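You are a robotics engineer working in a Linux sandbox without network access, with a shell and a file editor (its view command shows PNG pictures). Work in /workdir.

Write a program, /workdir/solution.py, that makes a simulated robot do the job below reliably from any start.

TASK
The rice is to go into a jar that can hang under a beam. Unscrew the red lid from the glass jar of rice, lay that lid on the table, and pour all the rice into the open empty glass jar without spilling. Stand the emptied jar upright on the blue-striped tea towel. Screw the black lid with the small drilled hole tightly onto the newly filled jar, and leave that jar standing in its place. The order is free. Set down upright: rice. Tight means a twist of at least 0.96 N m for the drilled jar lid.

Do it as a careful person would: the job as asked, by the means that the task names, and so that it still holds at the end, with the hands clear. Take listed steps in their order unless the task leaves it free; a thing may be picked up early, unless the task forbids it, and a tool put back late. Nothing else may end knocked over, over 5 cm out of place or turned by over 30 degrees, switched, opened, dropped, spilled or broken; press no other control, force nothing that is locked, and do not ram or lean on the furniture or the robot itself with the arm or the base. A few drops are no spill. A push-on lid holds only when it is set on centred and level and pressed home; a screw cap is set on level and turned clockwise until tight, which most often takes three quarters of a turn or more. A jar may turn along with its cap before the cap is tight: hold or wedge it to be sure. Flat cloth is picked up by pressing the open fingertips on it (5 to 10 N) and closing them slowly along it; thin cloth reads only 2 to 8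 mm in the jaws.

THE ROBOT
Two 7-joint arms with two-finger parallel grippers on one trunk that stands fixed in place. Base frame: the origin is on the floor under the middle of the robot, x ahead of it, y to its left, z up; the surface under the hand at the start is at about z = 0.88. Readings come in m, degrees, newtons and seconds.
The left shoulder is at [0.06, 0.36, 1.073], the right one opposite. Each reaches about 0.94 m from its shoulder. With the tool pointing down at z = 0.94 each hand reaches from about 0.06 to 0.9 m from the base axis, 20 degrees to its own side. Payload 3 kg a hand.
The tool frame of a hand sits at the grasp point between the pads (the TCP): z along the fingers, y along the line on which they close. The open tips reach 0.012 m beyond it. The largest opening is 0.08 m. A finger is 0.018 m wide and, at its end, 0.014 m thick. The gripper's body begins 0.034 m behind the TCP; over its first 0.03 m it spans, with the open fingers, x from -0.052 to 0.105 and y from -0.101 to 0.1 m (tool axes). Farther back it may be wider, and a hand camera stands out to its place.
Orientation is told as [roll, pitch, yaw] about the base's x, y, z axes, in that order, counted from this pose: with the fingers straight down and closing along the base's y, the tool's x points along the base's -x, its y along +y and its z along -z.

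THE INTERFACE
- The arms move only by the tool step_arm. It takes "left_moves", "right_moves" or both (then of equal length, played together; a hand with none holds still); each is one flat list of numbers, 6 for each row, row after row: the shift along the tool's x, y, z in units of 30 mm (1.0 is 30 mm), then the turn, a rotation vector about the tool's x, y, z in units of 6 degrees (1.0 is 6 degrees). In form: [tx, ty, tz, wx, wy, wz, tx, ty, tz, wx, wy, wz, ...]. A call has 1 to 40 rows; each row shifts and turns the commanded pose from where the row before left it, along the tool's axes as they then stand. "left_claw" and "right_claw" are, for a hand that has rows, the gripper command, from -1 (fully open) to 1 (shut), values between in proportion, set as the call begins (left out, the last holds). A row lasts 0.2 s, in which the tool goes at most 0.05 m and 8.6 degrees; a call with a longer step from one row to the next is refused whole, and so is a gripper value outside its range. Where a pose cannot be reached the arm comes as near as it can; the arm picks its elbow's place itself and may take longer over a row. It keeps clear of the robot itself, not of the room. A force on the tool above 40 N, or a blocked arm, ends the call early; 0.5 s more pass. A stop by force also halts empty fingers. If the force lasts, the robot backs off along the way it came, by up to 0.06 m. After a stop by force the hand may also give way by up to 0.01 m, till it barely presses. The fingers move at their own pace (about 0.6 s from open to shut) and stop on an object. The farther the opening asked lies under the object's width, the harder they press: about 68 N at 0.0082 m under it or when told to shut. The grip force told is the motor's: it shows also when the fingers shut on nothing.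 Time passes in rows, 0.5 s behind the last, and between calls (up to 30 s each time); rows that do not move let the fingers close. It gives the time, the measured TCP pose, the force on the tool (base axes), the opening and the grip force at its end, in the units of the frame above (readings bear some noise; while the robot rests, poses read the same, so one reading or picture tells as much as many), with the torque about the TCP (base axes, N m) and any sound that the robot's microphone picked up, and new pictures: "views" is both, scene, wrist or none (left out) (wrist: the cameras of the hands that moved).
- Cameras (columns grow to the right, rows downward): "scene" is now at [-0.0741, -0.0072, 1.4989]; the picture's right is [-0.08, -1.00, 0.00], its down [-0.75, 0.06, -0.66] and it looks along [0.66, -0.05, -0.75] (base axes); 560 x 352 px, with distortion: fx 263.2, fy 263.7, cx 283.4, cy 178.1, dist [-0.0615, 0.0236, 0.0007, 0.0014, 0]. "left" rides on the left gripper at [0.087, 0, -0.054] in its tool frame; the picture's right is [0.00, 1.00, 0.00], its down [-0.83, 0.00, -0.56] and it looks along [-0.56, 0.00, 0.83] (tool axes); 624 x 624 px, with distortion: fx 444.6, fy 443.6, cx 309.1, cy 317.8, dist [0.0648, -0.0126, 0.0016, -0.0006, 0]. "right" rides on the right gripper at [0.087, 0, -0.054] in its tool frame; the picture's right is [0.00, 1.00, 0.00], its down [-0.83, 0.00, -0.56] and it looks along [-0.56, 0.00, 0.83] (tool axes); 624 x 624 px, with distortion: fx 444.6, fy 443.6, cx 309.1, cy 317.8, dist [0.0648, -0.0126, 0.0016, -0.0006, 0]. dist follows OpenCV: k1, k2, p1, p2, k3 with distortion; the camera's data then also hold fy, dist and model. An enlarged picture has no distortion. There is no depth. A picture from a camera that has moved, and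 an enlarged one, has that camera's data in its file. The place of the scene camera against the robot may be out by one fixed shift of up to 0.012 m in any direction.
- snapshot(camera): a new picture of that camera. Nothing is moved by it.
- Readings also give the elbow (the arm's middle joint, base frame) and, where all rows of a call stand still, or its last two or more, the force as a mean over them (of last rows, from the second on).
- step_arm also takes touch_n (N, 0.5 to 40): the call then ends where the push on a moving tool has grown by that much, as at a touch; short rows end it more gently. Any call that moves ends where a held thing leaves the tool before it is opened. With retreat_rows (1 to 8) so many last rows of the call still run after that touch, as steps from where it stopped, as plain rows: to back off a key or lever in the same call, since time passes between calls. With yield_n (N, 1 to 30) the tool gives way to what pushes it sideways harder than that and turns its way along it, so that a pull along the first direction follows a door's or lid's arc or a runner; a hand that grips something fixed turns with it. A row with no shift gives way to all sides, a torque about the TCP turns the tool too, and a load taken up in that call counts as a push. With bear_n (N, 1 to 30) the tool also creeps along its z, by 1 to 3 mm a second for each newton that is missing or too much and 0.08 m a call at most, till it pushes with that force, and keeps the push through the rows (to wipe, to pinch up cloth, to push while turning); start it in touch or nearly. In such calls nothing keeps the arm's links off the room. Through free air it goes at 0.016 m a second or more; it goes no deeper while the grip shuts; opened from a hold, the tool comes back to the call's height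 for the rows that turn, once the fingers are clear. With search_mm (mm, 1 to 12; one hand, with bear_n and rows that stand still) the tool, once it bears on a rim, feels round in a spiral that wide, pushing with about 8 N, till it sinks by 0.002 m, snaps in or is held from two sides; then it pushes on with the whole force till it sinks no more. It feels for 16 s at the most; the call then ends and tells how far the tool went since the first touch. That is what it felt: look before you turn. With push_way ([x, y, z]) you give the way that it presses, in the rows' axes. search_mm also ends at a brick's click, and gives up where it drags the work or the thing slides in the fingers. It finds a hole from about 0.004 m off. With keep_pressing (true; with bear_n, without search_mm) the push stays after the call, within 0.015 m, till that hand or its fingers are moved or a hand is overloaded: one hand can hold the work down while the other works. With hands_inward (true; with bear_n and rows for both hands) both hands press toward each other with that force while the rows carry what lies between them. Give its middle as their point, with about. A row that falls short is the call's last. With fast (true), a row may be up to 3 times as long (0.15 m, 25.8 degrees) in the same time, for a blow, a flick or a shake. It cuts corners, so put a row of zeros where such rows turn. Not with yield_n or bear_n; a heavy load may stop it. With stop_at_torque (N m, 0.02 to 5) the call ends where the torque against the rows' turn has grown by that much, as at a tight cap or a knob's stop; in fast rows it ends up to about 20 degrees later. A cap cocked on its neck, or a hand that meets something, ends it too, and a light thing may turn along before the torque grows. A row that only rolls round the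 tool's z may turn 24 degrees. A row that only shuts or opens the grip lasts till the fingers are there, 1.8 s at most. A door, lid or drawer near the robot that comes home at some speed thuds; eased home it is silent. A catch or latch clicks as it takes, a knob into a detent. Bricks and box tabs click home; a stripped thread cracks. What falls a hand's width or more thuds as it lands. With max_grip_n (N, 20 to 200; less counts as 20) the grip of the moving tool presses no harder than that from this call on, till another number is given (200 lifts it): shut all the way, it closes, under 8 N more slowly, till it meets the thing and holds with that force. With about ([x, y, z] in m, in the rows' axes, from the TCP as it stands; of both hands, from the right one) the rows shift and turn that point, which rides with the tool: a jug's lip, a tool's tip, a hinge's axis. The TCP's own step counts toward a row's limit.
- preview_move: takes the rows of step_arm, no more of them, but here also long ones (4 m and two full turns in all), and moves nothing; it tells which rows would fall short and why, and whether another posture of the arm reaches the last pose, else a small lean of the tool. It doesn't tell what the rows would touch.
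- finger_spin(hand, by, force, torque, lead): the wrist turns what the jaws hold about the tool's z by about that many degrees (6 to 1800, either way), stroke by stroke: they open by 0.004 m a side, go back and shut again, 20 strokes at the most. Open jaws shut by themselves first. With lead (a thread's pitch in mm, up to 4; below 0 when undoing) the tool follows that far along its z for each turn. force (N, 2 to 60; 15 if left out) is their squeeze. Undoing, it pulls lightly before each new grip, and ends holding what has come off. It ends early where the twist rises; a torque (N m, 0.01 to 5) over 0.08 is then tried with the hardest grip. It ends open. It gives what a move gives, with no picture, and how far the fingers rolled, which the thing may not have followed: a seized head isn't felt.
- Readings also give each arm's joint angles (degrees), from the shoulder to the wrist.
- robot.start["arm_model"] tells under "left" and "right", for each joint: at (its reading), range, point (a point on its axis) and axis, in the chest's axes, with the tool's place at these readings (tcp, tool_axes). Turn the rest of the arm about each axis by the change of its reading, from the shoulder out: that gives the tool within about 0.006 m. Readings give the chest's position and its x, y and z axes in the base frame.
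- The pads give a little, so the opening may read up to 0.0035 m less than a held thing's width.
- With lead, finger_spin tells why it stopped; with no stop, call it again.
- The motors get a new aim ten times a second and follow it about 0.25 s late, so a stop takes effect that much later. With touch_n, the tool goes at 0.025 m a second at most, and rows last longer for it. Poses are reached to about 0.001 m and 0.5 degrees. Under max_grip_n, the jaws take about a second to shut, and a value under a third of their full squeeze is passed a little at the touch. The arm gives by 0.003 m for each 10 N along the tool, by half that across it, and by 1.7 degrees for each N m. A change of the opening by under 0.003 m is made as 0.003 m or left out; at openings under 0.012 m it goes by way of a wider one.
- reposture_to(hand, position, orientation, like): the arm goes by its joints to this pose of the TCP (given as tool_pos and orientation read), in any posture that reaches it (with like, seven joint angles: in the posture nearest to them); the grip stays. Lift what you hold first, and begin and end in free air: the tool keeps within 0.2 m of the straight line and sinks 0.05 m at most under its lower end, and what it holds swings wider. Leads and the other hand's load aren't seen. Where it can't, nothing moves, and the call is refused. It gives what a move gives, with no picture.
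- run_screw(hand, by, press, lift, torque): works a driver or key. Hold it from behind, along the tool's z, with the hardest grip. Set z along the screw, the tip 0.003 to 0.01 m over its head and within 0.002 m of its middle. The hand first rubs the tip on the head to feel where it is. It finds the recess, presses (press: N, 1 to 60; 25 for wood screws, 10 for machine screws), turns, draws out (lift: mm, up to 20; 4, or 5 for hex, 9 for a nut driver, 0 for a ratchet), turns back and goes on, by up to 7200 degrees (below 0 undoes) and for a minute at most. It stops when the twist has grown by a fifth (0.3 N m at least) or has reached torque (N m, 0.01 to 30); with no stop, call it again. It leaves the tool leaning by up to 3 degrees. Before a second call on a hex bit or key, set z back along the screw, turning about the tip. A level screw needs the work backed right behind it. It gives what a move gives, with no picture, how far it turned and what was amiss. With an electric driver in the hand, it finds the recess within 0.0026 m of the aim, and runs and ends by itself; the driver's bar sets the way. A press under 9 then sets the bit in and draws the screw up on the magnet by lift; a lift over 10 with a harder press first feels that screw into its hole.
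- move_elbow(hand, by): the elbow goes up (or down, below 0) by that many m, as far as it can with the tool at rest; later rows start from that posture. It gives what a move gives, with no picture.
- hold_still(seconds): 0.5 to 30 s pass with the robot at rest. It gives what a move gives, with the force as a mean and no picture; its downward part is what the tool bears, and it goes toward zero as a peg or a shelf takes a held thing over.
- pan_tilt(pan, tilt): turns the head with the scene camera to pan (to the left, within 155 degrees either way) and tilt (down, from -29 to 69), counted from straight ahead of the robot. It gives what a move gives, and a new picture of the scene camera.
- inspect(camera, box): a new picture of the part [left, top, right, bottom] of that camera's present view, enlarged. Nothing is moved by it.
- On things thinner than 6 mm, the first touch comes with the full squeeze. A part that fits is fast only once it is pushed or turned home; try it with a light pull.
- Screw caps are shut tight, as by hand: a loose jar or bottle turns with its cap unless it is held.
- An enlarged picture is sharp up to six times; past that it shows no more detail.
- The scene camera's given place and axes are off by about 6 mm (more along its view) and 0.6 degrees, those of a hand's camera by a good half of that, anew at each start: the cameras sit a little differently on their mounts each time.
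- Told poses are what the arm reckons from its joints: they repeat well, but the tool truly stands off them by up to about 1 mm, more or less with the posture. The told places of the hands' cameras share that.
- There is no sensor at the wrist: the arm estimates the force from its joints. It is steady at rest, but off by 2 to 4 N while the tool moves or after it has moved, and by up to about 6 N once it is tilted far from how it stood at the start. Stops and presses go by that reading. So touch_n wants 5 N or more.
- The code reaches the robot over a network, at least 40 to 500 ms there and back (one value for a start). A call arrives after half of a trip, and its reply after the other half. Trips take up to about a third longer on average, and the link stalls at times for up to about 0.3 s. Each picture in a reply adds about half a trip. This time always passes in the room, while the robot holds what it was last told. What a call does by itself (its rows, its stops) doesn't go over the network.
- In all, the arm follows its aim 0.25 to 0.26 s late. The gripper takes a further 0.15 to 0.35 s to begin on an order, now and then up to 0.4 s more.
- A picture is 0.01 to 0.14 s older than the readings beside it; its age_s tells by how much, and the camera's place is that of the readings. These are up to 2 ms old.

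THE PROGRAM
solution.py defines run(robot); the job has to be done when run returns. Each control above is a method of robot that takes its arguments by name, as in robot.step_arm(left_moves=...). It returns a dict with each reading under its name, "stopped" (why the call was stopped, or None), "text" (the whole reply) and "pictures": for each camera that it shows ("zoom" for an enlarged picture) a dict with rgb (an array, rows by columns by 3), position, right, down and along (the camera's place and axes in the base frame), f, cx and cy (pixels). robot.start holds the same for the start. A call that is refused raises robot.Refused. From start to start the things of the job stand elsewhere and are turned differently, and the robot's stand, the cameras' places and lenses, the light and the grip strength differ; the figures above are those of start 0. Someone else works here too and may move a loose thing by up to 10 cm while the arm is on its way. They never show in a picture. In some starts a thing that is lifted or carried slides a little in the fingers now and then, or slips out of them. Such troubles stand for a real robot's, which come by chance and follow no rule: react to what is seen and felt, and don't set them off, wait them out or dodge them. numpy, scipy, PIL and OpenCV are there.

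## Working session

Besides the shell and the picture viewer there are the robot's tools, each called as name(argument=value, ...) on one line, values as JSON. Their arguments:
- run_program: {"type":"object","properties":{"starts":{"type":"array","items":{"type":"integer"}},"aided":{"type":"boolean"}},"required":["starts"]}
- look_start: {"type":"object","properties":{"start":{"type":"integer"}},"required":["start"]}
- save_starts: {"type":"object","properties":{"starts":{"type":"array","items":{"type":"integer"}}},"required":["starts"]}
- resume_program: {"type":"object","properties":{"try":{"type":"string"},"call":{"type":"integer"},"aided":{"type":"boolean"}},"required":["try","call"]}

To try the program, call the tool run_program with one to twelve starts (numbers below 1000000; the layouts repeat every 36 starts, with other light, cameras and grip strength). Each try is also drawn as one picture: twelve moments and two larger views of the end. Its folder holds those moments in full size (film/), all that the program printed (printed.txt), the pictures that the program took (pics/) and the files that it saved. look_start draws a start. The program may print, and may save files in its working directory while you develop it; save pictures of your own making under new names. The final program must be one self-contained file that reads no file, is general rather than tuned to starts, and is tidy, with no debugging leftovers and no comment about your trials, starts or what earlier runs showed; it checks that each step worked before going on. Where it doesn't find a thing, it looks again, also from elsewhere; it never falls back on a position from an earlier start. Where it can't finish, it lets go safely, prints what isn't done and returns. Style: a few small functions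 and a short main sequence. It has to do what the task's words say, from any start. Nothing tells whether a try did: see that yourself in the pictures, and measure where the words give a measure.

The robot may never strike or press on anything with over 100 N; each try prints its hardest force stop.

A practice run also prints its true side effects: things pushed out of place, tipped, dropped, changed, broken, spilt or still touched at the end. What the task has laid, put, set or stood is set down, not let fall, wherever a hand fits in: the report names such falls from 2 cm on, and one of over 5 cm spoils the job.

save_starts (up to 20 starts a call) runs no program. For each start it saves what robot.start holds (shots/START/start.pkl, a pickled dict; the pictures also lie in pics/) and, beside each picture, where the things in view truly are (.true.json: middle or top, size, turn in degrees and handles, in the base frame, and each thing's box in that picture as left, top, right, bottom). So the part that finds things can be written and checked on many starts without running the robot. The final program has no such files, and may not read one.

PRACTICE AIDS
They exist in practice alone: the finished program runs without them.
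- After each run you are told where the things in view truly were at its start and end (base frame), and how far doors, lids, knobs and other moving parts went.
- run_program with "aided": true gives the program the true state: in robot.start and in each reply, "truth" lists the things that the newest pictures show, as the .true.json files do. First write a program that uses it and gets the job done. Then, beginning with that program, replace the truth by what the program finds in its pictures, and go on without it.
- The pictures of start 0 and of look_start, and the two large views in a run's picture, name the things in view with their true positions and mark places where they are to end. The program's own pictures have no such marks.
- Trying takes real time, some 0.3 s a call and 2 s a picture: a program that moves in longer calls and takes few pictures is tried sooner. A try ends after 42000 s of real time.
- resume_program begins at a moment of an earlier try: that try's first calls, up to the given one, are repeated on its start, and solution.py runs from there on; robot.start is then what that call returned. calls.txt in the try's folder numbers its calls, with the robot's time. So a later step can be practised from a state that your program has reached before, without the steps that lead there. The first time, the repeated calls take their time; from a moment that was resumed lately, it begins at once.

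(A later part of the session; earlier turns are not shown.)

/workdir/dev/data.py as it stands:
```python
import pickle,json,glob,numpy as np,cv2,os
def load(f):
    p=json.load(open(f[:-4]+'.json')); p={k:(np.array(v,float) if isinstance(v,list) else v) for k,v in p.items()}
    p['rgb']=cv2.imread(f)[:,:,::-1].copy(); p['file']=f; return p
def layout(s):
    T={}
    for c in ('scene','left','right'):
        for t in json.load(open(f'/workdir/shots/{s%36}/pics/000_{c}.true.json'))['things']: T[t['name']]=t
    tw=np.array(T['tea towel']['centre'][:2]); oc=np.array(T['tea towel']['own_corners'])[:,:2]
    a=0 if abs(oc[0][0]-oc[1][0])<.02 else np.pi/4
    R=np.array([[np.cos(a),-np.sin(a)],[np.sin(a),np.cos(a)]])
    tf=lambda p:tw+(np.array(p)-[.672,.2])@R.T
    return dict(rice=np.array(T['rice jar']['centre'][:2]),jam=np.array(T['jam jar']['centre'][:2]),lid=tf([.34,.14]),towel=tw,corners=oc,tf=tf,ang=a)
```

```bash
cd /workdir && cat src/3_vision.py src/4_plan.py
```

```text
# ---------------------------------------------------------------- vision

# The circles that show on each kind of thing: (radius, depth under its top, weight).
LID_CIRCLES = [(0.0328, 0, 0.75), (0.034, LID_HEIGHT, 0.25)]
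JAR_CIRCLES = [(0.0285, 0, 0.3), (0.0308, 0, 0.3), (0.0345, 0.027, 0.3), (0.035, JAR_HEIGHT, 0.1)]


def level_grid(middle, span, step):
    """Points on the table top, up to span from middle."""
    offsets = np.arange(-round(span / step), round(span / step) + 1) * step
    x, y = np.meshgrid(middle[0] + offsets, middle[1] + offsets, indexing="ij")
    return np.dstack([x, y, np.full_like(x, TABLE)])


def colours_at(picture, points):
    """The picture's colours at a grid of points, and which of the points it shows."""
    rays = points - picture["position"]
    depth = np.maximum(rays @ picture["along"], 1e-3)
    x, y = rays @ picture["right"] / depth, rays @ picture["down"] / depth
    k1, k2, p1, p2, _ = picture.get("dist", np.zeros(5))
    square = np.minimum(x * x + y * y, 3)
    bend = 1 + k1 * square + k2 * square ** 2
    column = picture["cx"] + picture["f"] * (x * bend + 2 * p1 * x * y + p2 * (square + 2 * x * x))
    row = picture["cy"] + picture.get("fy", picture["f"]) * (y * bend + 2 * p2 * x * y + p1 * (square + 2 * y * y))
    rgb = picture["rgb"].astype(np.float32)
    shown = (column > 0) & (row > 0) & (column < rgb.shape[1] - 1) & (row < rgb.shape[0] - 1)
    return cv2.remap(rgb, column.astype(np.float32), row.astype(np.float32), cv2.INTER_LINEAR,
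                     borderMode=cv2.BORDER_REPLICATE), shown


def circle_match(picture, grid, radius):
    """For each grid point, how well the edges round it follow a circle (0 to 1)."""
    step = np.linalg.norm(grid[0, 1] - grid[0, 0])
    colours, shown = colours_at(picture, grid)
    light = cv2.GaussianBlur(np.log(colours + 12), (0, 0), 0.8)
    slope = np.gradient(light, axis=0) + 1j * np.gradient(light, axis=1)
    edges = shown * (slope ** 2).sum(2) / ((np.abs(slope) ** 2).sum(2) + 0.04 ** 2)
    reach = int(radius / step) + 3
    row, column = np.mgrid[-reach:reach + 1, -reach:reach + 1]
    band = np.exp(-0.5 * (np.hypot(row, column) - radius / step) ** 2)
    circle = band / band.sum() * np.exp(2j * np.arctan2(column, row))
    return cv2.filter2D(edges.real, -1, circle.real) + cv2.filter2D(edges.imag, -1, circle.imag)


def likeness(picture, grid, thing):
    """For each grid point, how much it looks as if the thing stood there."""
    circles = JAR_CIRCLES if thing.colour == "glass" else LID_CIRCLES
    score = sum(weight * circle_match(picture, grid + (thing.top - depth) * UP, radius)
                for radius, depth, weight in circles)
    colours, _ = colours_at(picture, grid + thing.top * UP)
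    size = int(0.04 / np.linalg.norm(grid[0, 1] - grid[0, 0]))
    red, green, blue = cv2.split(cv2.blur(colours, (size, size)))
    is_red = red > 1.6 * green
    is_black = (red < 1.15 * blue) & (green < 100)
    return score * {"red": is_red, "black": is_black, "glass": ~is_red}[thing.colour]


def peak(grid, score):
    best = np.unravel_index(score.argmax(), score.shape)
    return grid[best][:2], score[best]


def towel_depth(pictures, grid):
    """For each grid point, how far inside the edge of the blue-striped towel it lies."""
    step = np.linalg.norm(grid[0, 1] - grid[0, 0])
    window = np.ones((int(0.03 / step) | 1,) * 2, np.uint8)
    stripes = np.zeros(grid.shape[:2], np.uint8)
    for picture in pictures:
        colours, shown = colours_at(picture, grid)
        red, _, blue = cv2.split(colours)
        between_light = cv2.morphologyEx(red, cv2.MORPH_CLOSE, window) > 1.6 * red + 10
        stripes |= shown & between_light & (blue > 1.4 * red + 10)
    return inside(hull(largest_part(cv2.dilate(stripes, window, iterations=2) > 0) & (stripes > 0)), step)


def background(picture, grid, sample):
    """The picture above the fingers as two masks: the table's colour at the sample points, and the ground's."""
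    light = np.log(cv2.medianBlur(picture["rgb"][:int(0.72 * len(picture["rgb"]))], 9) + 6.0)
    colours, shown = colours_at({**picture, "rgb": light}, grid)
    if not (shown & sample).any():
        return None
    red, green, blue = cv2.split(light - np.median(colours[shown & sample], axis=0))
    table = (np.hypot(red - green, blue - green) < 0.15) & (np.abs(green) < 0.65)
    ground = (red - green > -0.45) & (red - green < -0.02) & (blue - green < -0.08)
    return {**picture, "rgb": np.dstack([table, ground])}


def votes(masks, points):
    """How many of the masks show each point, how many show table behind it, and how many ground."""
    views = [colours_at(mask, points) for mask in masks]
    behind = sum(shown[..., None] & (kinds > 0.5) for kinds, shown in views)
    return sum(shown for _, shown in views), behind[..., 0], behind[..., 1]


def hull(mask):
    filled = np.zeros(mask.shape, np.uint8)
    if mask.any():
        cv2.fillConvexPoly(filled, cv2.convexHull(cv2.findNonZero(mask.astype(np.uint8))), 1)
    return filled > 0


def largest_part(mask):
    labels, _ = ndimage.label(mask)
    return mask & (labels == np.bincount(labels.ravel(), mask.ravel()).argmax())


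def inside(mask, step):
    """How far inside the mask each of its points lies."""
    return ndimage.distance_transform_edt(mask) * step


class Table:
    """What is known of the table: the things of the job, the towel, free places and clutter."""

    MIDDLE, STEP = (0.5, -0.1), 0.01

    def __init__(self, things):
        self.things = things
        self.grid = level_grid(self.MIDDLE, 0.7, self.STEP)
        self.towel = self.free = np.zeros(self.grid.shape[:2])
        self.set_clutter(np.where(self.grid[..., 0] > 0.3, 0.27, 0.13))

    def standing(self, but=()):
        return [thing for thing in self.things if thing.xy is not None and thing not in but]

    def distance_to_things(self, grid, but=()):
        places = [thing.xy for thing in self.standing(but)] + [(np.inf, np.inf)]
        return cdist(grid[..., :2].reshape(-1, 2), places).min(1).reshape(grid.shape[:2])

    def guesses(self, pictures, thing):
        """The likeliest places of a thing, by the two pictures that show it best."""
        grid = level_grid(self.MIDDLE, 0.5, 0.00125)
        scores = np.sort([ndimage.maximum_filter(likeness(picture, grid, thing), 9) for picture in pictures], 0)
        score = cv2.blur(scores[-2:].mean(0), (7, 7)) * (self.distance_to_things(grid, [thing]) > 0.06)
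        for _ in range(3):
            xy, _ = peak(grid, score)
            yield xy
            score *= np.linalg.norm(grid[..., :2] - xy, axis=-1) > 0.06

    def see_towel(self, pictures):
        self.towel = towel_depth(pictures, level_grid(self.MIDDLE, 0.7, self.STEP / 4))[::4, ::4]

    def see_clutter(self, pictures):
        """Anything may stand as high as it can without hiding table or ground that was seen."""
        near = self.distance_to_things(self.grid)
        masks = [background(picture, self.grid, (near > 0.05) & (near < 0.1)) for picture in pictures]
        masks = [mask for mask in masks if mask]
        shown, bare, _ = votes(masks, self.grid)
        self.free = inside(largest_part((bare > 0.5 * shown) | (near < 0.05)), self.STEP)
        hidden = (self.grid[..., 0] > 0.25) & (near > 0.05) & (inside(self.towel == 0, self.STEP) > 0.05)
        heights = np.zeros(hidden.shape)
        for height in np.arange(0, 0.27, self.STEP):
            shown, bare, ground = votes(masks, self.grid + height * UP)
            hidden &= (shown > 0) & (bare + ground == 0)
            heights += self.STEP * hidden
        self.set_clutter(np.maximum(heights, ndimage.maximum_filter(heights * (heights > 0.2), 11)))

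    def set_clutter(self, heights):
        self.heights = heights
        self.space = inside(heights[..., None] <= np.arange(40) * self.STEP, self.STEP)

    def clutter_gap(self, points):
        cells = np.round((points - self.grid[0, 0]) / self.STEP).astype(int)
        return self.space[tuple(np.moveaxis(np.clip(cells, 0, np.array(self.space.shape) - 1), -1, 0))]

    def spots(self, allowed, near, count):
        """Allowed places, well apart, the nearest to a point first."""
        places, chosen = self.grid[allowed][:, :2], []
        for place in places[np.argsort(np.linalg.norm(places - near, axis=1))]:
            if len(chosen) < count and all(np.linalg.norm(place - other) > 0.06 for other in chosen):
                chosen.append(place)
        return chosen

    def free_spots(self, near, count, but=()):
        return self.spots((self.free > 0.07) & (self.distance_to_things(self.grid, but) > 0.13), near, count)

    def towel_spots(self):
        return self.spots(self.towel > 0.8 * self.towel.max(), (0, 0), 3)


# ---------------------------------------------------------------- planning

FOREARM = 6     # the first ball beyond the elbow
MAST = np.array([(-0.15, 0, z, 0.1) for z in np.arange(1.0, 1.6, 0.1)])
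ARM_BASES = np.array([(0.06, y, z, 0.1) for y in (-0.36, 0.36) for z in (0.87, 0.97, 1.07)])
LOOKING, PICKING = [(LOOK_HEIGHT, 0)], [(0.003, 0)]
TURNING = [(LOOK_HEIGHT, 60), (LOOK_HEIGHT, -60)]
TWISTING = [(0.03, -STROKE), (0, -STROKE), (0, STROKE), (0.04, STROKE)]


class Room:
    """All that one arm has to keep clear of: the table, what stands on it, and the other arm's balls."""

    def __init__(self, links, table, other, but=()):
        self.links, self.table, self.things = links, table, table.standing(but)
        self.robot = np.vstack([MAST, ARM_BASES, other])

    def gaps(self, postures, load=NOTHING):
        """The free space round each ball of the forearm, the hand and its load."""
        balls = self.links.balls(postures, load)[:, FOREARM:]
        centres = balls[..., :3]
        gaps = np.minimum(centres[..., 2] - TABLE + 0.012, self.table.clutter_gap(centres))
        for thing in self.things:
            beside = np.linalg.norm(centres[..., :2] - thing.xy, axis=-1) - JAR_RADIUS
            gaps = np.minimum(gaps, np.maximum(beside, centres[..., 2] - TABLE - thing.top))
        apart = cdist(centres.reshape(-1, 3), self.robot[:, :3]) - self.robot[:, 3]
        return np.minimum(gaps, apart.min(1).reshape(gaps.shape)) - balls[..., 3]

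    def risk(self, postures):
        """How near things and how long a way through these postures is."""
        if np.any((postures < self.links.limits[0]) | (postures > self.links.limits[1])):
            return np.inf
        length = np.linalg.norm(np.diff(postures, axis=0), axis=1).sum()
        return np.exp(-self.gaps(postures).min(0) / 0.02).sum() + 0.1 * length


@dataclass
class Plan:
    """Legs of tool poses for one arm, with the posture at the end of each."""
    legs: list
    postures: list
    cost: float = 0.0


def begin(room, poses):
    """Plans that start at one of these poses, in the various postures that reach it."""
    seeds = np.radians([(a, b, 0, 110, c, 110, d) for a, b in ((-40, 30), (20, -20), (20, 30), (80, 0))
                        for c in (-90, 0, 90) for d in (-140, 40)])
    goals = np.repeat(poses, len(seeds), axis=0)
    postures, reached = room.links.follow(np.tile(seeds, (len(poses), 1)), goals, 25)
    return [Plan([[goal]], [posture]) for goal, posture in zip(goals[reached], postures[reached])]


def extend(plans, choices, room, load=NOTHING, keep=60):
    """Add each leg of choices(last pose) to each plan; return those that are clear, the best first."""
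    tries = [(plan, leg) for plan in plans for leg in choices(plan.legs[-1][-1])]
    if not tries:
        return []
    keys = np.array([[plan.legs[-1][-1], *leg] for plan, leg in tries])
    postures, costs = np.array([plan.postures[-1] for plan, _ in tries]), np.array([plan.cost for plan, _ in tries])
    gaps, spare = room.gaps(postures, load), np.full(postures.shape, np.inf)
    live, (low, high) = np.arange(len(tries)), room.links.limits
    for first, last in zip(keys.swapaxes(0, 1), keys.swapaxes(0, 1)[1:]):
        for share in shares(first, last, 0.04, 15):
            moved, reached = room.links.follow(postures[live], blend(first[live], last[live], share), 3)
            costs[live] += 0.5 * np.linalg.norm(moved - postures[live], axis=1)
            postures[live] = moved
            gaps[live] = np.minimum(gaps[live], room.gaps(moved, load))
            spare[live] = np.minimum(spare[live], np.minimum(moved - low, high - moved))
            live = live[reached & (gaps[live].min(1) > 0) & (spare[live].min(1) > 0.05)]
            if not len(live):
                return []
    costs += np.exp(-gaps / 0.02).sum(1) + 4 * np.exp(-spare / 0.15).sum(1)
    best = {}
    for i in live[np.argsort(costs[live])]:
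        plan, leg = tries[i]
        best.setdefault(tuple(np.round(postures[i] / 0.3)), Plan(plan.legs + [leg], plan.postures + [postures[i]], costs[i]))
    return list(best.values())[:keep]


def plan_pour(plans, room, xy, mouth=JAR_HEIGHT - HOLD_HEIGHT):
    """Add two legs: carry the held jar beside the one at xy, and tip it over that one and back."""
    def carry(pose):
        lifted = shifted(pose, (TABLE + HOLD_HEIGHT + CARRY_LIFT - pose[2, 3]) * UP)
        return [way for turn in range(-90, 91, 30) for side in (-1, 1)
                for way in ways(lifted, pouring(xy, heading_of(pose[:3, 2]) + turn, side, 0, mouth))]

    def tip(pose):
        side = -np.sign(pose[:2, 1] @ (xy - pose[:2, 3]))
        return [[pouring(xy, heading_of(pose[:3, 2]), side, tilt, mouth) for tilt in [*TILTS, *TILTS[-2::-1]]]]

    return extend(extend(plans, carry, room, JAR_FROM_SIDE, keep=300), tip, room)


def plan_stand(plans, room, spots):
    """Add two legs: carry the held jar over one of the spots, and set it down and draw back."""
    def carry(pose):
        lifted = shifted(pose, (TABLE + HOLD_HEIGHT + CARRY_LIFT - pose[2, 3]) * UP)
        return [way for spot in spots for turn in range(-90, 91, 30)
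                for way in ways(lifted, from_side(spot, heading_of(pose[:3, 2]) + turn, CARRY_LIFT))]

    def leave(pose):
        down = shifted(pose, -CARRY_LIFT * UP)
        return [[down, *drawing_back(down)]]

    return extend(extend(plans[:30], carry, room, JAR_FROM_SIDE, keep=200), leave, room)


def plan_grasp(room, xy):
    """Plans for taking a jar from the side: come down behind it, then forward."""
    def approach(pose):
        heading = heading_of(pose[:3, 2])
        return [[from_side(xy, heading, back=STANDOFF), from_side(xy, heading)]]

    return extend(begin(room, [from_side(xy, heading, 0.16, STANDOFF) for heading in range(0, 360, 15)]), approach, room)


def plan_reach(room, thing, stops, headings=range(0, 360, 30)):
    """Plans for looking at a thing from above and going on through stops (height over it, turn)."""
    def go_on(pose):
        return [[from_above(thing.xy, thing.top + height, heading_of(pose[:3, 0]) + turn) for height, turn in stops]]

    return extend(begin(room, [from_above(thing.xy, thing.top + LOOK_HEIGHT, h) for h in headings]), go_on, room)


def plan_carry(plans, room, spots, height, load):
    """Add two legs: carry a thing held from above, at this height when it stands, to a spot, and leave it."""
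    def carry(pose):
        lifted = shifted(pose, max(0, TABLE + height + CARRY_LIFT - pose[2, 3]) * UP)
        return [way for spot in spots for turn in range(-90, 91, 45)
                for way in ways(lifted, from_above(spot, lifted[2, 3] - TABLE, heading_of(pose[:3, 0]) + turn))]

    def leave(pose):
        down = shifted(pose, (TABLE + height - pose[2, 3]) * UP)
        return [[down, shifted(down, LOOK_HEIGHT * UP)]]

    return extend(extend(plans[:20], carry, room, load), leave, room)


def plan_watch(room, thing, blockers):
    """Plans that start where the hand camera sees most of a thing's top past the blocking balls."""
    edge = np.array([[*thing.xy, TABLE + thing.top] + RIM_RADIUS * towards(h) for h in range(0, 360, 30)])

    def shown(pose):
        sight = np.linspace(edge, np.tile((pose @ [*CAMERA, 1])[:3], (len(edge), 1)), 20)
        return np.all(np.linalg.norm(sight[:, :, None] - blockers[:, :3], axis=-1) > blockers[:, 3], axis=(0, 2)).mean()

    poses = [from_above(thing.xy + out * towards(heading)[:2], thing.top + height, heading)
             for heading in range(0, 360, 20) for height, out in ((0.15, 0.06), (0.15, 0.14), (0.25, 0.1), (0.25, 0.22))]
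    plans = begin(room, poses)
    for plan in plans:
        plan.cost = 20 * (1 - shown(plan.legs[0][0]))
    return extend([plan for plan in plans if plan.cost < 8], lambda pose: [[pose]], room)
```

```bash
cd /workdir && cat src/5_job.py; cat dev/wrap.py dev/build.sh
```

```text
# ---------------------------------------------------------------- the job

def first(plans, what):
    for plan in plans:
        return plan
    raise Trouble(f"there is no clear way to {what}")


class Job:
    """The two arms, the things on the table, and what is done with them."""

    def __init__(self, robot):
        readings = dict(robot.start)
        self.arms = [Arm(robot, hand, readings) for hand in ("left", "right")]
        self.rice_jar = Thing("rice jar", "red", CLOSED_HEIGHT)
        self.new_jar = Thing("second jar", "glass", JAR_HEIGHT)
        self.red_lid = Thing("red lid", "red", LID_HEIGHT)
        self.black_lid = Thing("black lid", "black", LID_HEIGHT)
        self.table = Table([self.rice_jar, self.new_jar, self.red_lid, self.black_lid])
        self.pictures = [robot.start["pictures"][arm.hand] for arm in self.arms]
        self.new_jar_place = None
        self.holder = None

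    # ---- moving about

    def other(self, arm):
        return self.arms[arm is self.arms[0]]

    def carrier(self, thing):
        return next((arm for arm in self.arms if arm.load is thing), None)

    def room(self, arm, but=(), other_postures=None):
        other = self.other(arm)
        postures = other.posture[None] if other_postures is None else np.array(other_postures)
        return Room(arm.links, self.table, np.vstack(other.links.balls(postures)), but)

    def here(self, arm):
        return [Plan([[arm.pose]], [arm.posture])]

    def travel(self, arm, posture):
        if np.abs(arm.posture - posture).max() > 0.12:
            arm.travel(posture, self.room(arm))

    def start_plan(self, arm, plan):
        self.travel(arm, plan.postures[0])
        arm.move(plan.legs[0][0])

    def rest(self, arm):
        """Let go of whatever stands on the table and take the hand out of the way."""
        if arm.read("width") < 0.078 and not arm.load:
            arm.grip(False)
        if arm.pose[2, 3] < TABLE + 0.2:
            arm.move(*drawing_back(arm.pose))
        self.travel(arm, REST)

    def withdraw(self):
        """Rest the hands, the upper one first; one that carries a jar stays where it is."""
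        for arm in sorted(self.arms, key=lambda arm: arm.pose[2, 2]):
            if arm.load not in (self.rice_jar, self.new_jar):
                self.rest(arm)

    # ---- looking

    def look(self, arm, thing):
        """Measure a thing in a new picture; return how far it is from where it was thought to be."""
        grid = level_grid(thing.xy, 0.16, 0.0005)
        score = likeness(arm.picture(), grid, thing)
        score *= self.table.distance_to_things(grid, [thing]) > 0.05
        xy, match = peak(grid, score)
        if match < 0.35:
            thing.xy = None
            raise Trouble(f"the {thing.name} is not where it was")
        shift, thing.xy = np.linalg.norm(xy - thing.xy), xy
        return shift

    def confirm(self, arm, thing, slack=0.012):
        if self.look(arm, thing) > slack:
            raise Trouble(f"the {thing.name} has moved")

    def survey(self, lookout):
        """Take pictures of the table from the side and from a lookout with each free hand."""
        for arm in self.arms:
            if arm.load not in (self.rice_jar, self.new_jar):
                self.rest(self.other(arm))
                self.travel(arm, lookout)
                self.pictures.append(arm.picture())
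                self.rest(arm)
                self.pictures.append(arm.picture())

    def hover(self, thing, arms, stops=LOOKING):
        """Bring the hand that reaches a thing best over it."""
        plans = [(plan, arm) for arm in arms
                 for plan in plan_reach(self.room(arm, [thing], [REST]), thing, stops)[:1]]
        plan, arm = first(sorted(plans, key=lambda pair: pair[0].cost), f"reach the {thing.name}")
        self.rest(self.other(arm))
        self.start_plan(arm, plan)
        return arm

    def find(self, thing):
        """Search the table for a thing that has no known place, and check each guess from nearby."""
        for lookout in LOOKOUTS:
            if thing.xy is None:
                self.pictures = []
                self.survey(lookout)
                for thing.xy in self.table.guesses(self.pictures, thing):
                    with contextlib.suppress(Trouble):
                        self.look(self.hover(thing, self.arms), thing)
                        return
                    thing.xy = None
        if thing.xy is None:
            raise Trouble(f"the {thing.name} is not to be found")

    def calibrate(self, arm, thing):
        """Find how far the hand camera is off: that error turns with the hand, the thing does not."""
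        self.hover(thing, [arm], TURNING)
        heading, seen, terms = heading_of(arm.pose[:3, 0]), [], []
        for turn in (0, 60, -60):
            arm.move(from_above(thing.xy, thing.top + LOOK_HEIGHT, heading + turn), turn=8)
            self.look(arm, thing)
            seen.append(thing.xy)
            terms.append(np.hstack([np.eye(2), arm.pose[:2, :2]]))
        answer = np.linalg.lstsq(np.vstack(terms), np.hstack(seen), rcond=None)[0]
        if np.abs(np.vstack(terms) @ answer - np.hstack(seen)).max() > 0.0015:
            raise Trouble(f"the {thing.name} has moved")
        thing.xy, arm.camera_error = answer[:2], arm.camera_error + answer[2:]

    # ---- handling

    def pick(self, arm, thing, height):
        """Take a thing by its top with the TCP at this height, from the hand's place over it."""
        heading = heading_of(arm.pose[:3, 0])
        self.confirm(arm, thing)
        arm.move(from_above(thing.xy, thing.top + 0.06, heading))
        self.confirm(arm, thing, 0.004)
        if arm.move(from_above(thing.xy, thing.top + 0.02, heading), from_above(thing.xy, height, heading), touch_n=8):
            if arm.pose[2, 3] > TABLE + height + 0.003:
                raise Trouble(f"the fingers did not get round the {thing.name}")
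        arm.grip(True)
        arm.load, thing.xy = thing, None

    def put(self, arm, plan, height):
        """Carry the hand's load along a plan's last two legs, set it down and draw back."""
        thing = arm.load
        arm.move(*plan.legs[-2])
        arm.touch_down(height)
        thing.xy = (arm.pose @ [0, 0, HOLD_SHORT, 1])[:2]
        arm.grip(False)
        arm.move(*plan.legs[-1][1:])

    def shift_jar(self, jar, spots):
        """Carry a jar by its top to one of the spots."""
        height = jar.top - 0.008
        plans = []
        for arm in self.arms:
            room = self.room(arm, [jar], [REST])
            plans += [(plan, arm) for plan in plan_carry(plan_reach(room, jar, PICKING), room, spots, height, JAR_FROM_ABOVE)[:1]]
        plan, arm = first(sorted(plans, key=lambda pair: pair[0].cost), f"carry the {jar.name}")
        self.rest(self.other(arm))
        self.start_plan(arm, plan)
        self.pick(arm, jar, height)
        self.put(arm, plan, height)
        self.look(arm, jar)

    def plan_hold(self, jar, twisters):
        """The best way for one hand to hold a jar, and to pour it if it has the rice, with the other on top."""
        found = []
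        for twister in twisters:
            holder = self.other(twister)
            room = self.room(holder, [jar], [REST])
            holds = plan_grasp(room, jar.xy)
            tops = {id(hold.postures[1]): plan_reach(self.room(twister, [jar], hold.postures[1:2]), jar,
                                                     TWISTING, [heading_of(hold.legs[0][0][:3, 2])]) for hold in holds}
            holds = [hold for hold in holds if tops[id(hold.postures[1])]]
            if jar is self.rice_jar:
                holds = plan_stand(plan_pour(holds, room, self.new_jar.xy), room, self.table.towel_spots())
            found += [(holder, hold, tops[id(hold.postures[1])][0]) for hold in holds]
        return min(found, key=lambda way: way[1].cost + way[2].cost, default=None)

    def bring_in_reach(self, jar):
        """A plan to hold a jar; if there is none, the jar is first carried to a place that has one."""
        self.find(jar)
        place, way = jar.xy, self.plan_hold(jar, self.arms)
        if way:
            return way
        for jar.xy in self.table.free_spots(EASY_PLACE, 8, [jar]):
            spot, way = jar.xy, self.plan_hold(jar, self.arms)
            jar.xy = place
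            if way:
                if jar is self.new_jar and self.new_jar_place is None:
                    self.new_jar_place = place
                self.shift_jar(jar, [spot])
                return first([way for way in [self.plan_hold(jar, self.arms)] if way], f"hold the {jar.name}")
        raise Trouble(f"there is no clear way to hold the {jar.name}")

    def hold(self, jar, holder, hold, top):
        """Take a jar from the side while the other hand watches it from above."""
        twister, heading = self.other(holder), heading_of(hold.legs[0][0][:3, 2])
        self.rest(twister)
        self.start_plan(holder, hold)
        self.confirm(holder, jar)
        holder.move(hold.legs[1][0])
        self.start_plan(twister, top)
        self.confirm(twister, jar)
        holder.move(from_side(jar.xy, heading, back=0.05), from_side(jar.xy, heading), reach=0.01)
        holder.grip(True)
        self.confirm(twister, jar)
        self.holder = holder
        return twister, heading

    def regrip(self, arm, jar, heading):
        """Take a jar's lid afresh."""
        arm.grip(False)
        arm.move(from_above(jar.xy, LID_GRIP, heading), turn=8)
        arm.move(from_above(jar.xy, LID_GRIP, heading))
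        arm.grip(True)

    # ---- the steps

    def look_round(self):
        self.survey(LOOKOUTS[0])
        things = [self.rice_jar, self.black_lid, self.new_jar]
        for thing in things:
            thing.xy = next(self.table.guesses(self.pictures, thing))
        self.table.see_towel(self.pictures)
        if self.table.towel.max() < 0.07:
            raise Trouble("the towel is not to be found")
        self.table.see_clutter(self.pictures)
        for arm in self.arms:
            shoulder = arm.links.points[0, :2]
            self.calibrate(arm, min(things[:2], key=lambda thing: abs(np.linalg.norm(thing.xy - shoulder) - 0.45)))
        for thing in things:
            self.look(self.hover(thing, self.arms), thing)

    def unscrew(self):
        jar = self.rice_jar
        self.bring_in_reach(self.new_jar)
        twister, heading = self.hold(jar, *self.bring_in_reach(jar))
        twister.move(from_above(jar.xy, jar.top + 0.03, heading - STROKE))
        for stroke in range(10):
            self.regrip(twister, jar, heading - STROKE)
            twister.step([[0, 0, 0, 0, 0, -STROKE / 42]] * 14)
            if stroke and not twister.move(shifted(twister.pose, 0.012 * UP), reach=0.003, touch_n=8) and twister.holds:
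                jar.colour, jar.top, twister.load = "glass", JAR_HEIGHT, self.red_lid
                twister.move(from_above(jar.xy, jar.top + LOOK_HEIGHT, heading))
                return self.confirm(twister, jar)
        raise Trouble("the red lid does not come off")

    def lay_lid(self):
        arm = self.carrier(self.red_lid)
        if not arm:
            self.find(self.red_lid)
            arm = self.hover(self.red_lid, self.arms, PICKING)
            self.pick(arm, self.red_lid, LID_PICK)
        spots = self.table.free_spots(arm.links.points[0, :2], 12)
        plan = first(plan_carry(self.here(arm), self.room(arm), spots, LID_PICK, NOTHING), "lay the red lid down")
        self.put(arm, plan, LID_PICK)
        self.confirm(arm, self.red_lid)

    def pour(self):
        jar, target = self.rice_jar, self.new_jar
        self.find(target)
        if not (self.holder and self.holder.holds):
            self.hold(jar, *self.bring_in_reach(jar))
        holder, watcher = self.holder, self.other(self.holder)
        self.rest(watcher)
        holder.load, jar.xy = jar, None
        room = self.room(holder)
        plans = plan_stand(plan_pour(self.here(holder), room, target.xy), room, self.table.towel_spots())
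        plan, view = first(((plan, view) for plan in plans for view in self.plan_view(watcher, target, plan)), "pour")
        holder.move(*plan.legs[1])
        tipping = plan.legs[2][:len(TILTS)]
        holder.move(*tipping[:LAST_LOOK], turn=3)
        try:
            self.start_plan(watcher, view)
            self.confirm(watcher, target, 0.006)
            holder.move(*tipping[LAST_LOOK:], turn=1.2)
            holder.call("hold_still", seconds=2)
            watcher.picture()
        finally:
            tilt = np.degrees(np.arccos(holder.pose[2, 0]))
            holder.move(*[pose for pose, at in zip(tipping, TILTS) if at < tilt][::-1], tipping[0])

    def plan_view(self, watcher, target, pour):
        """How the free hand can watch the target while the other follows a plan to pour into it."""
        links, postures = self.other(watcher).links, [pour.postures[1][None]]
        for pose in pour.legs[2][:len(TILTS)]:
            postures.append(links.follow(postures[-1], pose[None], 4)[0])
        room = self.room(watcher, other_postures=np.vstack(postures[LAST_LOOK:]))
        return plan_watch(room, target, links.balls(postures[LAST_LOOK], JAR_FROM_SIDE)[0])

    def stand_on_towel(self):
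        jar, holder = self.rice_jar, self.carrier(self.rice_jar)
        if holder:
            self.rest(self.other(holder))
            plan = first(plan_stand(self.here(holder), self.room(holder), self.table.towel_spots()), "reach the towel")
            self.put(holder, plan, HOLD_HEIGHT)
        else:
            self.find(jar)
            self.shift_jar(jar, self.table.towel_spots())
        self.look(self.hover(jar, self.arms), jar)

    def screw_on(self):
        jar, lid = self.new_jar, self.black_lid
        self.find(lid)
        holder, hold, top = self.bring_in_reach(jar)
        self.pick(self.hover(lid, [self.other(holder)], PICKING), lid, LID_PICK)
        twister, heading = self.hold(jar, holder, hold, top)
        for height in (0.04, 0.03):
            twister.move(from_above(jar.xy, LID_GRIP + height, heading + STROKE))
        if twister.touch_down(LID_GRIP + 0.004) > 0.003:
            raise Trouble("the black lid does not sit on the jar")
        twister.load, jar.colour, jar.top = None, "black", CLOSED_HEIGHT
        for stroke in range(8):
            if stroke:
                self.regrip(twister, jar, heading + STROKE)
            slack = holder.read("wrist_torque")[2]
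            stopped = twister.step([[0, 0, 0, 0, 0, STROKE / 84]] * 28, bear_n=8, stop_at_torque=TIGHT)
            if stopped or abs(holder.read("wrist_torque")[2] - slack) > 1.15:
                return self.withdraw()
        raise Trouble("the black lid does not get tight")

    def put_back(self):
        if self.new_jar_place is not None:
            self.shift_jar(self.new_jar, [self.new_jar_place])
        self.look(self.hover(self.new_jar, self.arms), self.new_jar)
        self.withdraw()


def run(robot):
    warnings.filterwarnings("ignore", message="Gimbal lock")
    job = Job(robot)
    steps = [("finding the things", job.look_round),
             ("unscrewing the red lid", job.unscrew),
             ("laying the red lid on the table", job.lay_lid),
             ("pouring the rice", job.pour),
             ("standing the emptied jar on the towel", job.stand_on_towel),
             ("screwing the black lid on", job.screw_on),
             ("leaving the filled jar in its place", job.put_back)]
    for name, step in steps:
        for attempt in range(ATTEMPTS):
            try:
                step()
                break
            except (Trouble, robot.Refused) as trouble:
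                print(f"While {name}: {trouble}.")
                job.withdraw()
        else:
            print("Not done:", name)
            return
    print("Done.")


# ---- dev harness (never in the final file)
import time as _time, traceback as _tb
_run=run
class _Spy:
    def __init__(s,r): s._r=r; s.start=r.start; s.Refused=r.Refused; s.T={}; s.n=0; s.t=0; s.f=open('log.txt','w'); s.note(r.start,'start',{})
    def log(s,*a): print(s.n,'t=%.0f'%s.t,*a,file=s.f,flush=True)
    def note(s,o,name,k):
        s.t=o.get('t',s.t); s.o=o
        for t in o.get('truth',[]) or []:
            if 'jar' in t['name'] or 'towel' in t['name'] or 'block' in t['name']:
                old=s.T.get(t['name']); s.T[t['name']]=t
                if old and (np.abs(np.subtract(old['centre'],t['centre'])).max()>.0025 or abs(old.get('tilt',0)-t.get('tilt',0))>2):
                    rel=''
                    for a in _J.arms if _J else []:
                        if a.hand+'_tool_pos' in o:
                            R=Rotation.from_euler('xyz',o[a.hand+'_orientation'],degrees=True).as_matrix()*[-1,1,-1]; d=R.T@(np.array(t['centre'])-o[a.hand+'_tool_pos'])
                            if np.linalg.norm(d)<.09: rel+=f' in {a.hand} {np.round(d*1e3).astype(int)}'
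                    s.log('   moved',t['name'],t['centre'],'tilt',t.get('tilt'),rel or 'FREE (was %s)'%old['centre'])
        if name=='step_arm' and ('stop_at_torque' in k or 'touch_n' in k or 'bear_n' in k or o['stopped']):
            h='left' if 'left_moves' in k else 'right'; g='right' if h=='left' else 'left'; L=s.T.get('drilled jar lid',{}); J=s.T.get('jam jar',{})
            s.log('  ',h,{a:b for a,b in k.items() if 'moves' not in a},o[h+'_tool_pos'],'F',o[h+'_contact_force'],'Tz',o[h+'_wrist_torque'][2],o[g+'_wrist_torque'][2],'w',o[h+'_width'],'g',o[h+'_grip_force'],(o['stopped'] or '')[20:110],*(('lid',L.get('yaw'),L.get('centre'),'jar',J.get('yaw')) if 'bear_n' in k else ()))
    def __getattr__(s,name):
        def f(**k):
            try: o=getattr(s._r,name)(**k)
            except s.Refused as e: s.log('REFUSED',name,str(e)[:200]); raise
            s.n+=1; s.note(o,name,k); return o
        return f
_J=None
_NAMES={'rice jar':'rice jar','second jar':'jam jar','red lid':'jar lid','black lid':'drilled jar lid'}
def run(robot):
    S=_Spy(robot); np.set_printoptions(precision=4,suppress=True,linewidth=200)
    def trace(cls,name):
        f=getattr(cls,name)
        def g(self,*a,**k):
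            global _J
            if cls is Job: _J=self
            t0=_time.time()
            if name not in('look','plan_hold'): S.log(name,*[getattr(x,'name',None) or getattr(x,'hand','') for x in a])
            try: r=f(self,*a,**k)
            except Trouble as e: S.log('  !!',name,e); raise
            if name=='look':
                T=S.T.get(_NAMES[a[1].name]); S.log('  look',a[0].hand,a[1].name,a[1].xy,'shift %.1f'%(r*1e3),'match %.2f'%_peak[-1],'err',T and np.round((a[1].xy-T['centre'][:2])*1e3,1))
            if name=='plan_hold': S.log('  plan_hold',a[0].name,a[0].xy,r and (r[0].hand,round(heading_of(r[1].legs[0][0][:3,2])),round(r[1].cost,1),round(r[2].cost,1)),'%.0fs'%(_time.time()-t0))
            if name=='calibrate': S.log('  camera_error',a[0].camera_error*1e3)
            return r
        setattr(cls,name,g)
    global peak
    _peak=[0]; _p=peak
    def peak(g,s):
        r=_p(g,s); _peak.append(r[1]); return r
    if not hasattr(Job,'_t'):
        Job._t=1
        for n in 'look plan_hold calibrate pick put shift_jar hold find survey look_round unscrew lay_lid pour watch stand_on_towel screw_on put_back withdraw'.split():
            if hasattr(Job,n): trace(Job,n)
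    try: _run(S)
    except Exception: S.log(_tb.format_exc()); print(_tb.format_exc()[-600:])
#!/bin/sh
cd /workdir; cat src/*.py > solution.py; [ "$1" = dev ] && cat dev/wrap.py >> solution.py; python3 -m py_compile solution.py && wc -l solution.py
```

```bash
cd /workdir && dev/build.sh dev && cat dev/off.py dev/plan_all.py && ls runs | tail -20 && nproc
```

```text
1018 solution.py
import sys,time,pickle,glob,re
exec(''.join(open(f).read() for f in sorted(glob.glob('/workdir/src/*.py'))))
exec(open('/workdir/dev/data.py').read())
np.set_printoptions(precision=3,suppress=True,linewidth=200)
class Fake: pass
def job_from(run,layout_of=None):
    s=int(re.search(r'start(\d+)',run).group(1)); r=Fake(); r.start=pickle.load(open(f'/workdir/shots/{s%36}/start.pkl','rb')); J=Job(r)
    J.pictures=[load(f) for f in sorted(glob.glob(f'/workdir/runs/{run}/pics/*.png')) if 'scene' not in f][:6]; L=layout(s)
    J.rice_jar.xy,J.new_jar.xy,J.black_lid.xy=L['rice'],L['jam'],L['lid']
    J.table.see_towel(J.pictures); J.table.see_clutter(J.pictures)
    for a in J.arms: a.readings[a.hand+'_joint angles']=np.degrees(REST)
    return J
def mapimg(J,k=4):
    T=J.table; H=T.heights; im=cv2.applyColorMap((H/.3*255).astype(np.uint8),cv2.COLORMAP_JET); im[H==0]=40; im[(H==0)&(T.free>0)]=80; im[(H==0)&(T.free>.07)]=120; im[T.towel>0]=200; near=T.distance_to_things(T.grid); im[(near>.03)&(near<.04)]=(255,0,255)
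    return cv2.resize(im[::-1,::-1],None,fx=k,fy=k,interpolation=0)
exec(open('/workdir/dev/off.py').read())
def job_synth(s):
    r=Fake(); r.start=pickle.load(open(f'/workdir/shots/{s}/start.pkl','rb')); J=Job(r); L=layout(s); T=J.table
    J.rice_jar.xy,J.new_jar.xy,J.black_lid.xy=L['rice'],L['jam'],L['lid']
    a=L['ang']; R=np.array([[np.cos(a),-np.sin(a)],[np.sin(a),np.cos(a)]]); p=(T.grid[...,:2]-L['towel'])@R+[.672,.2]; H=np.zeros(p.shape[:2])
    box=lambda cx,cy,hx,hy:(abs(p[...,0]-cx)<hx)&(abs(p[...,1]-cy)<hy)
    for cx,cy,hx,hy,h in ((.54,-.21,.055,.105,.1),(.53,-.4,.05,.05,.05),(.56,-.586,.08,.08,.27),(.78,-.22,.06,.11,.08)): H[box(cx,cy,hx,hy)]=h
    T.set_clutter(H); tw=box(.672,.21,.18,.115); T.towel=inside(tw,.01); T.free=inside((H==0)&~tw&box(.57,-.15,.4,.49),.01)
    for a in J.arms: a.readings[a.hand+'_joint angles']=np.degrees(REST)
    return J
if __name__=='__main__':
  for s in map(int,sys.argv[1:]):
    J=job_synth(s); t=time.time(); out=f'{s:2d}'
    for jar in (J.new_jar,J.rice_jar):
        w=J.plan_hold(jar,J.arms)
        if not w:
            home=jar.xy
            for i,jar.xy in enumerate(J.table.free_spots(EASY_PLACE,8,[jar])):
                w=J.plan_hold(jar,J.arms)
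                if w: break
            spot=jar.xy; jar.xy=home; ok=[a.hand[0]+'%.0f'%p.cost for a in J.arms for room in [J.room(a,[jar],[REST])] for p in plan_carry(plan_reach(room,jar,PICKING),room,[spot],.119,JAR_FROM_ABOVE)[:1]]; jar.xy=spot
            out+=f' MOVE{i} {spot} {ok}'
        out+=' | '+('%s az %4d %4.1f %3.1f'%(w[0].hand[0],heading_of(w[1].legs[0][0][:3,2]),w[1].cost,w[2].cost) if w else 'NONE')
    if w:
        holder=w[0]; J.rice_jar.xy=None; room=J.room(holder); plans=plan_stand(plan_pour([Plan([w[1].legs[1][-1:]],[w[1].postures[1]])],room,J.new_jar.xy),room,J.table.towel_spots())
        for i,p in enumerate(plans):
            v=J.plan_view(J.other(holder),J.new_jar,p)
            if v: break
        out+=' view %d/%d %s'%(i,len(plans),v and '%.1f'%v[0].cost)+' top z %.2f %.2f'%tuple(max(q[2,3] for q in p.legs[k])-.942 for k in (1,3))
    print(out,'%.0fs'%(time.time()-t),flush=True)
005_start19
006_start6
007_start23
008_start23
009_start23
010_start23
011_start36
011_start39
011_start45
011_start54
011_start62
011_start71
012_start0
012_start49
012_start52
012_start54
012_start61
012_start64
013_start23
014_start23
2
```

run_program(starts=[23], aided=true)

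```text
start 23: the program ran to its end; ended at 492 s after 240 calls; force stops 0; side effects: jar a/cap is still touched; picture: runs/015_start23/film.png
truly, at the start (base frame, m): rice jar middle [0.376, -0.255, 0.942], turned -150.0 degrees; jam jar middle [0.355, 0.027, 0.942], turned 4.0 degrees; tea towel middle [0.672, 0.199, 0.881], its own corners [[0.488, 0.329, 0.882], [0.486, 0.086, 0.881], [0.847, 0.077, 0.882], [0.85, 0.32, 0.882]], 100% lying open; drill driver chuck middle [0.613, -0.505, 1.098], turned to 0.0 degrees (shut 0.0, open 360.0); jar lid middle [0.376, -0.255, 1.001], turned -150.0 degrees; drill driver direction switch middle [0.567, -0.576, 1.062], slid to 0.004 (shut -0.004, open 0.004); drill driver trigger middle [0.58, -0.563, 1.043], slid to -0.0 (shut 0.0, open 0.009); drill driver middle [0.56, -0.586, 1.017], turned 55.0 degrees; timber block middle [0.54, -0.21, 0.902], turned -86.0 degrees; wood screw middle [0.546, -0.399, 0.887], turned 166.0 degrees; wood screw middle [0.557, -0.401, 0.887], turned -149.0 degrees; wood screw middle [0.514, -0.4, 0.887], turned 16.0 degrees; cross screwdriver middle [0.67, -0.4, 0.895], turned -82.0 degrees; wood screw middle [0.528, -0.401, 0.887], turned -19.0 degrees; screw tin middle [0.53, -0.4, 0.888], turned -90.0 degrees; wood screw middle [0.503, -0.4, 0.887], turned -29.0 degrees
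truly, at the end (base frame, m): rice jar middle [0.701, 0.209, 0.943], turned -60.0 degrees; jam jar middle [0.355, 0.028, 0.942], turned 4.0 degrees; tea towel middle [0.672, 0.199, 0.881], its own corners [[0.488, 0.329, 0.882], [0.486, 0.086, 0.881], [0.847, 0.077, 0.882], [0.85, 0.32, 0.882]], 100% lying open; drilled jar lid middle [0.483, 0.552, 1.332], turned -91.0 degrees; gear slider middle [0.564, -0.591, 1.133], slid to 0.0 (shut 0.0, open 0.01); drill driver chuck middle [0.613, -0.505, 1.098], turned to 0.0 degrees (shut 0.0, open 360.0); drill driver direction switch middle [0.567, -0.576, 1.062], slid to 0.004 (shut -0.004, open 0.004); drill driver middle [0.56, -0.586, 1.017], turned 55.0 degrees; drill driver trigger middle [0.58, -0.563, 1.043], slid to -0.0 (shut 0.0, open 0.009); battery pack middle [0.574, -0.573, 0.906], turned 53.0 degrees; drill driver battery release middle [0.602, -0.524, 0.91], turned to -0.0 degrees (shut 0.0, open 10.0)
truly, parts that move: drill driver chuck turns from 0 (shut) to 360 (open) degrees: 0 at the start, 0 to 0 on the way, 0 at the end; drill driver direction switch slides from -4 (shut) to 4 (open) mm: 4 at the start, 4 to 4 on the way, 4 at the end; drill driver trigger slides from 0 (shut) to 9 (open) mm: -0 at the start, -0 to -0 on the way, -0 at the end; drill driver battery release turns from 0 (shut) to 10 (open) degrees: -0 at the start, -0 to -0 on the way, -0 at the end; gear slider slides from 0 (shut) to 10 (open) mm: 0 at the start, 0 to 0 on the way, 0 at the end
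While screwing the black lid on: the black lid has moved.
While screwing the black lid on: the black lid does not sit on the jar.
While screwing the black lid on: there is no clear way to reach the black lid.
Not done: screwing the black lid on
```

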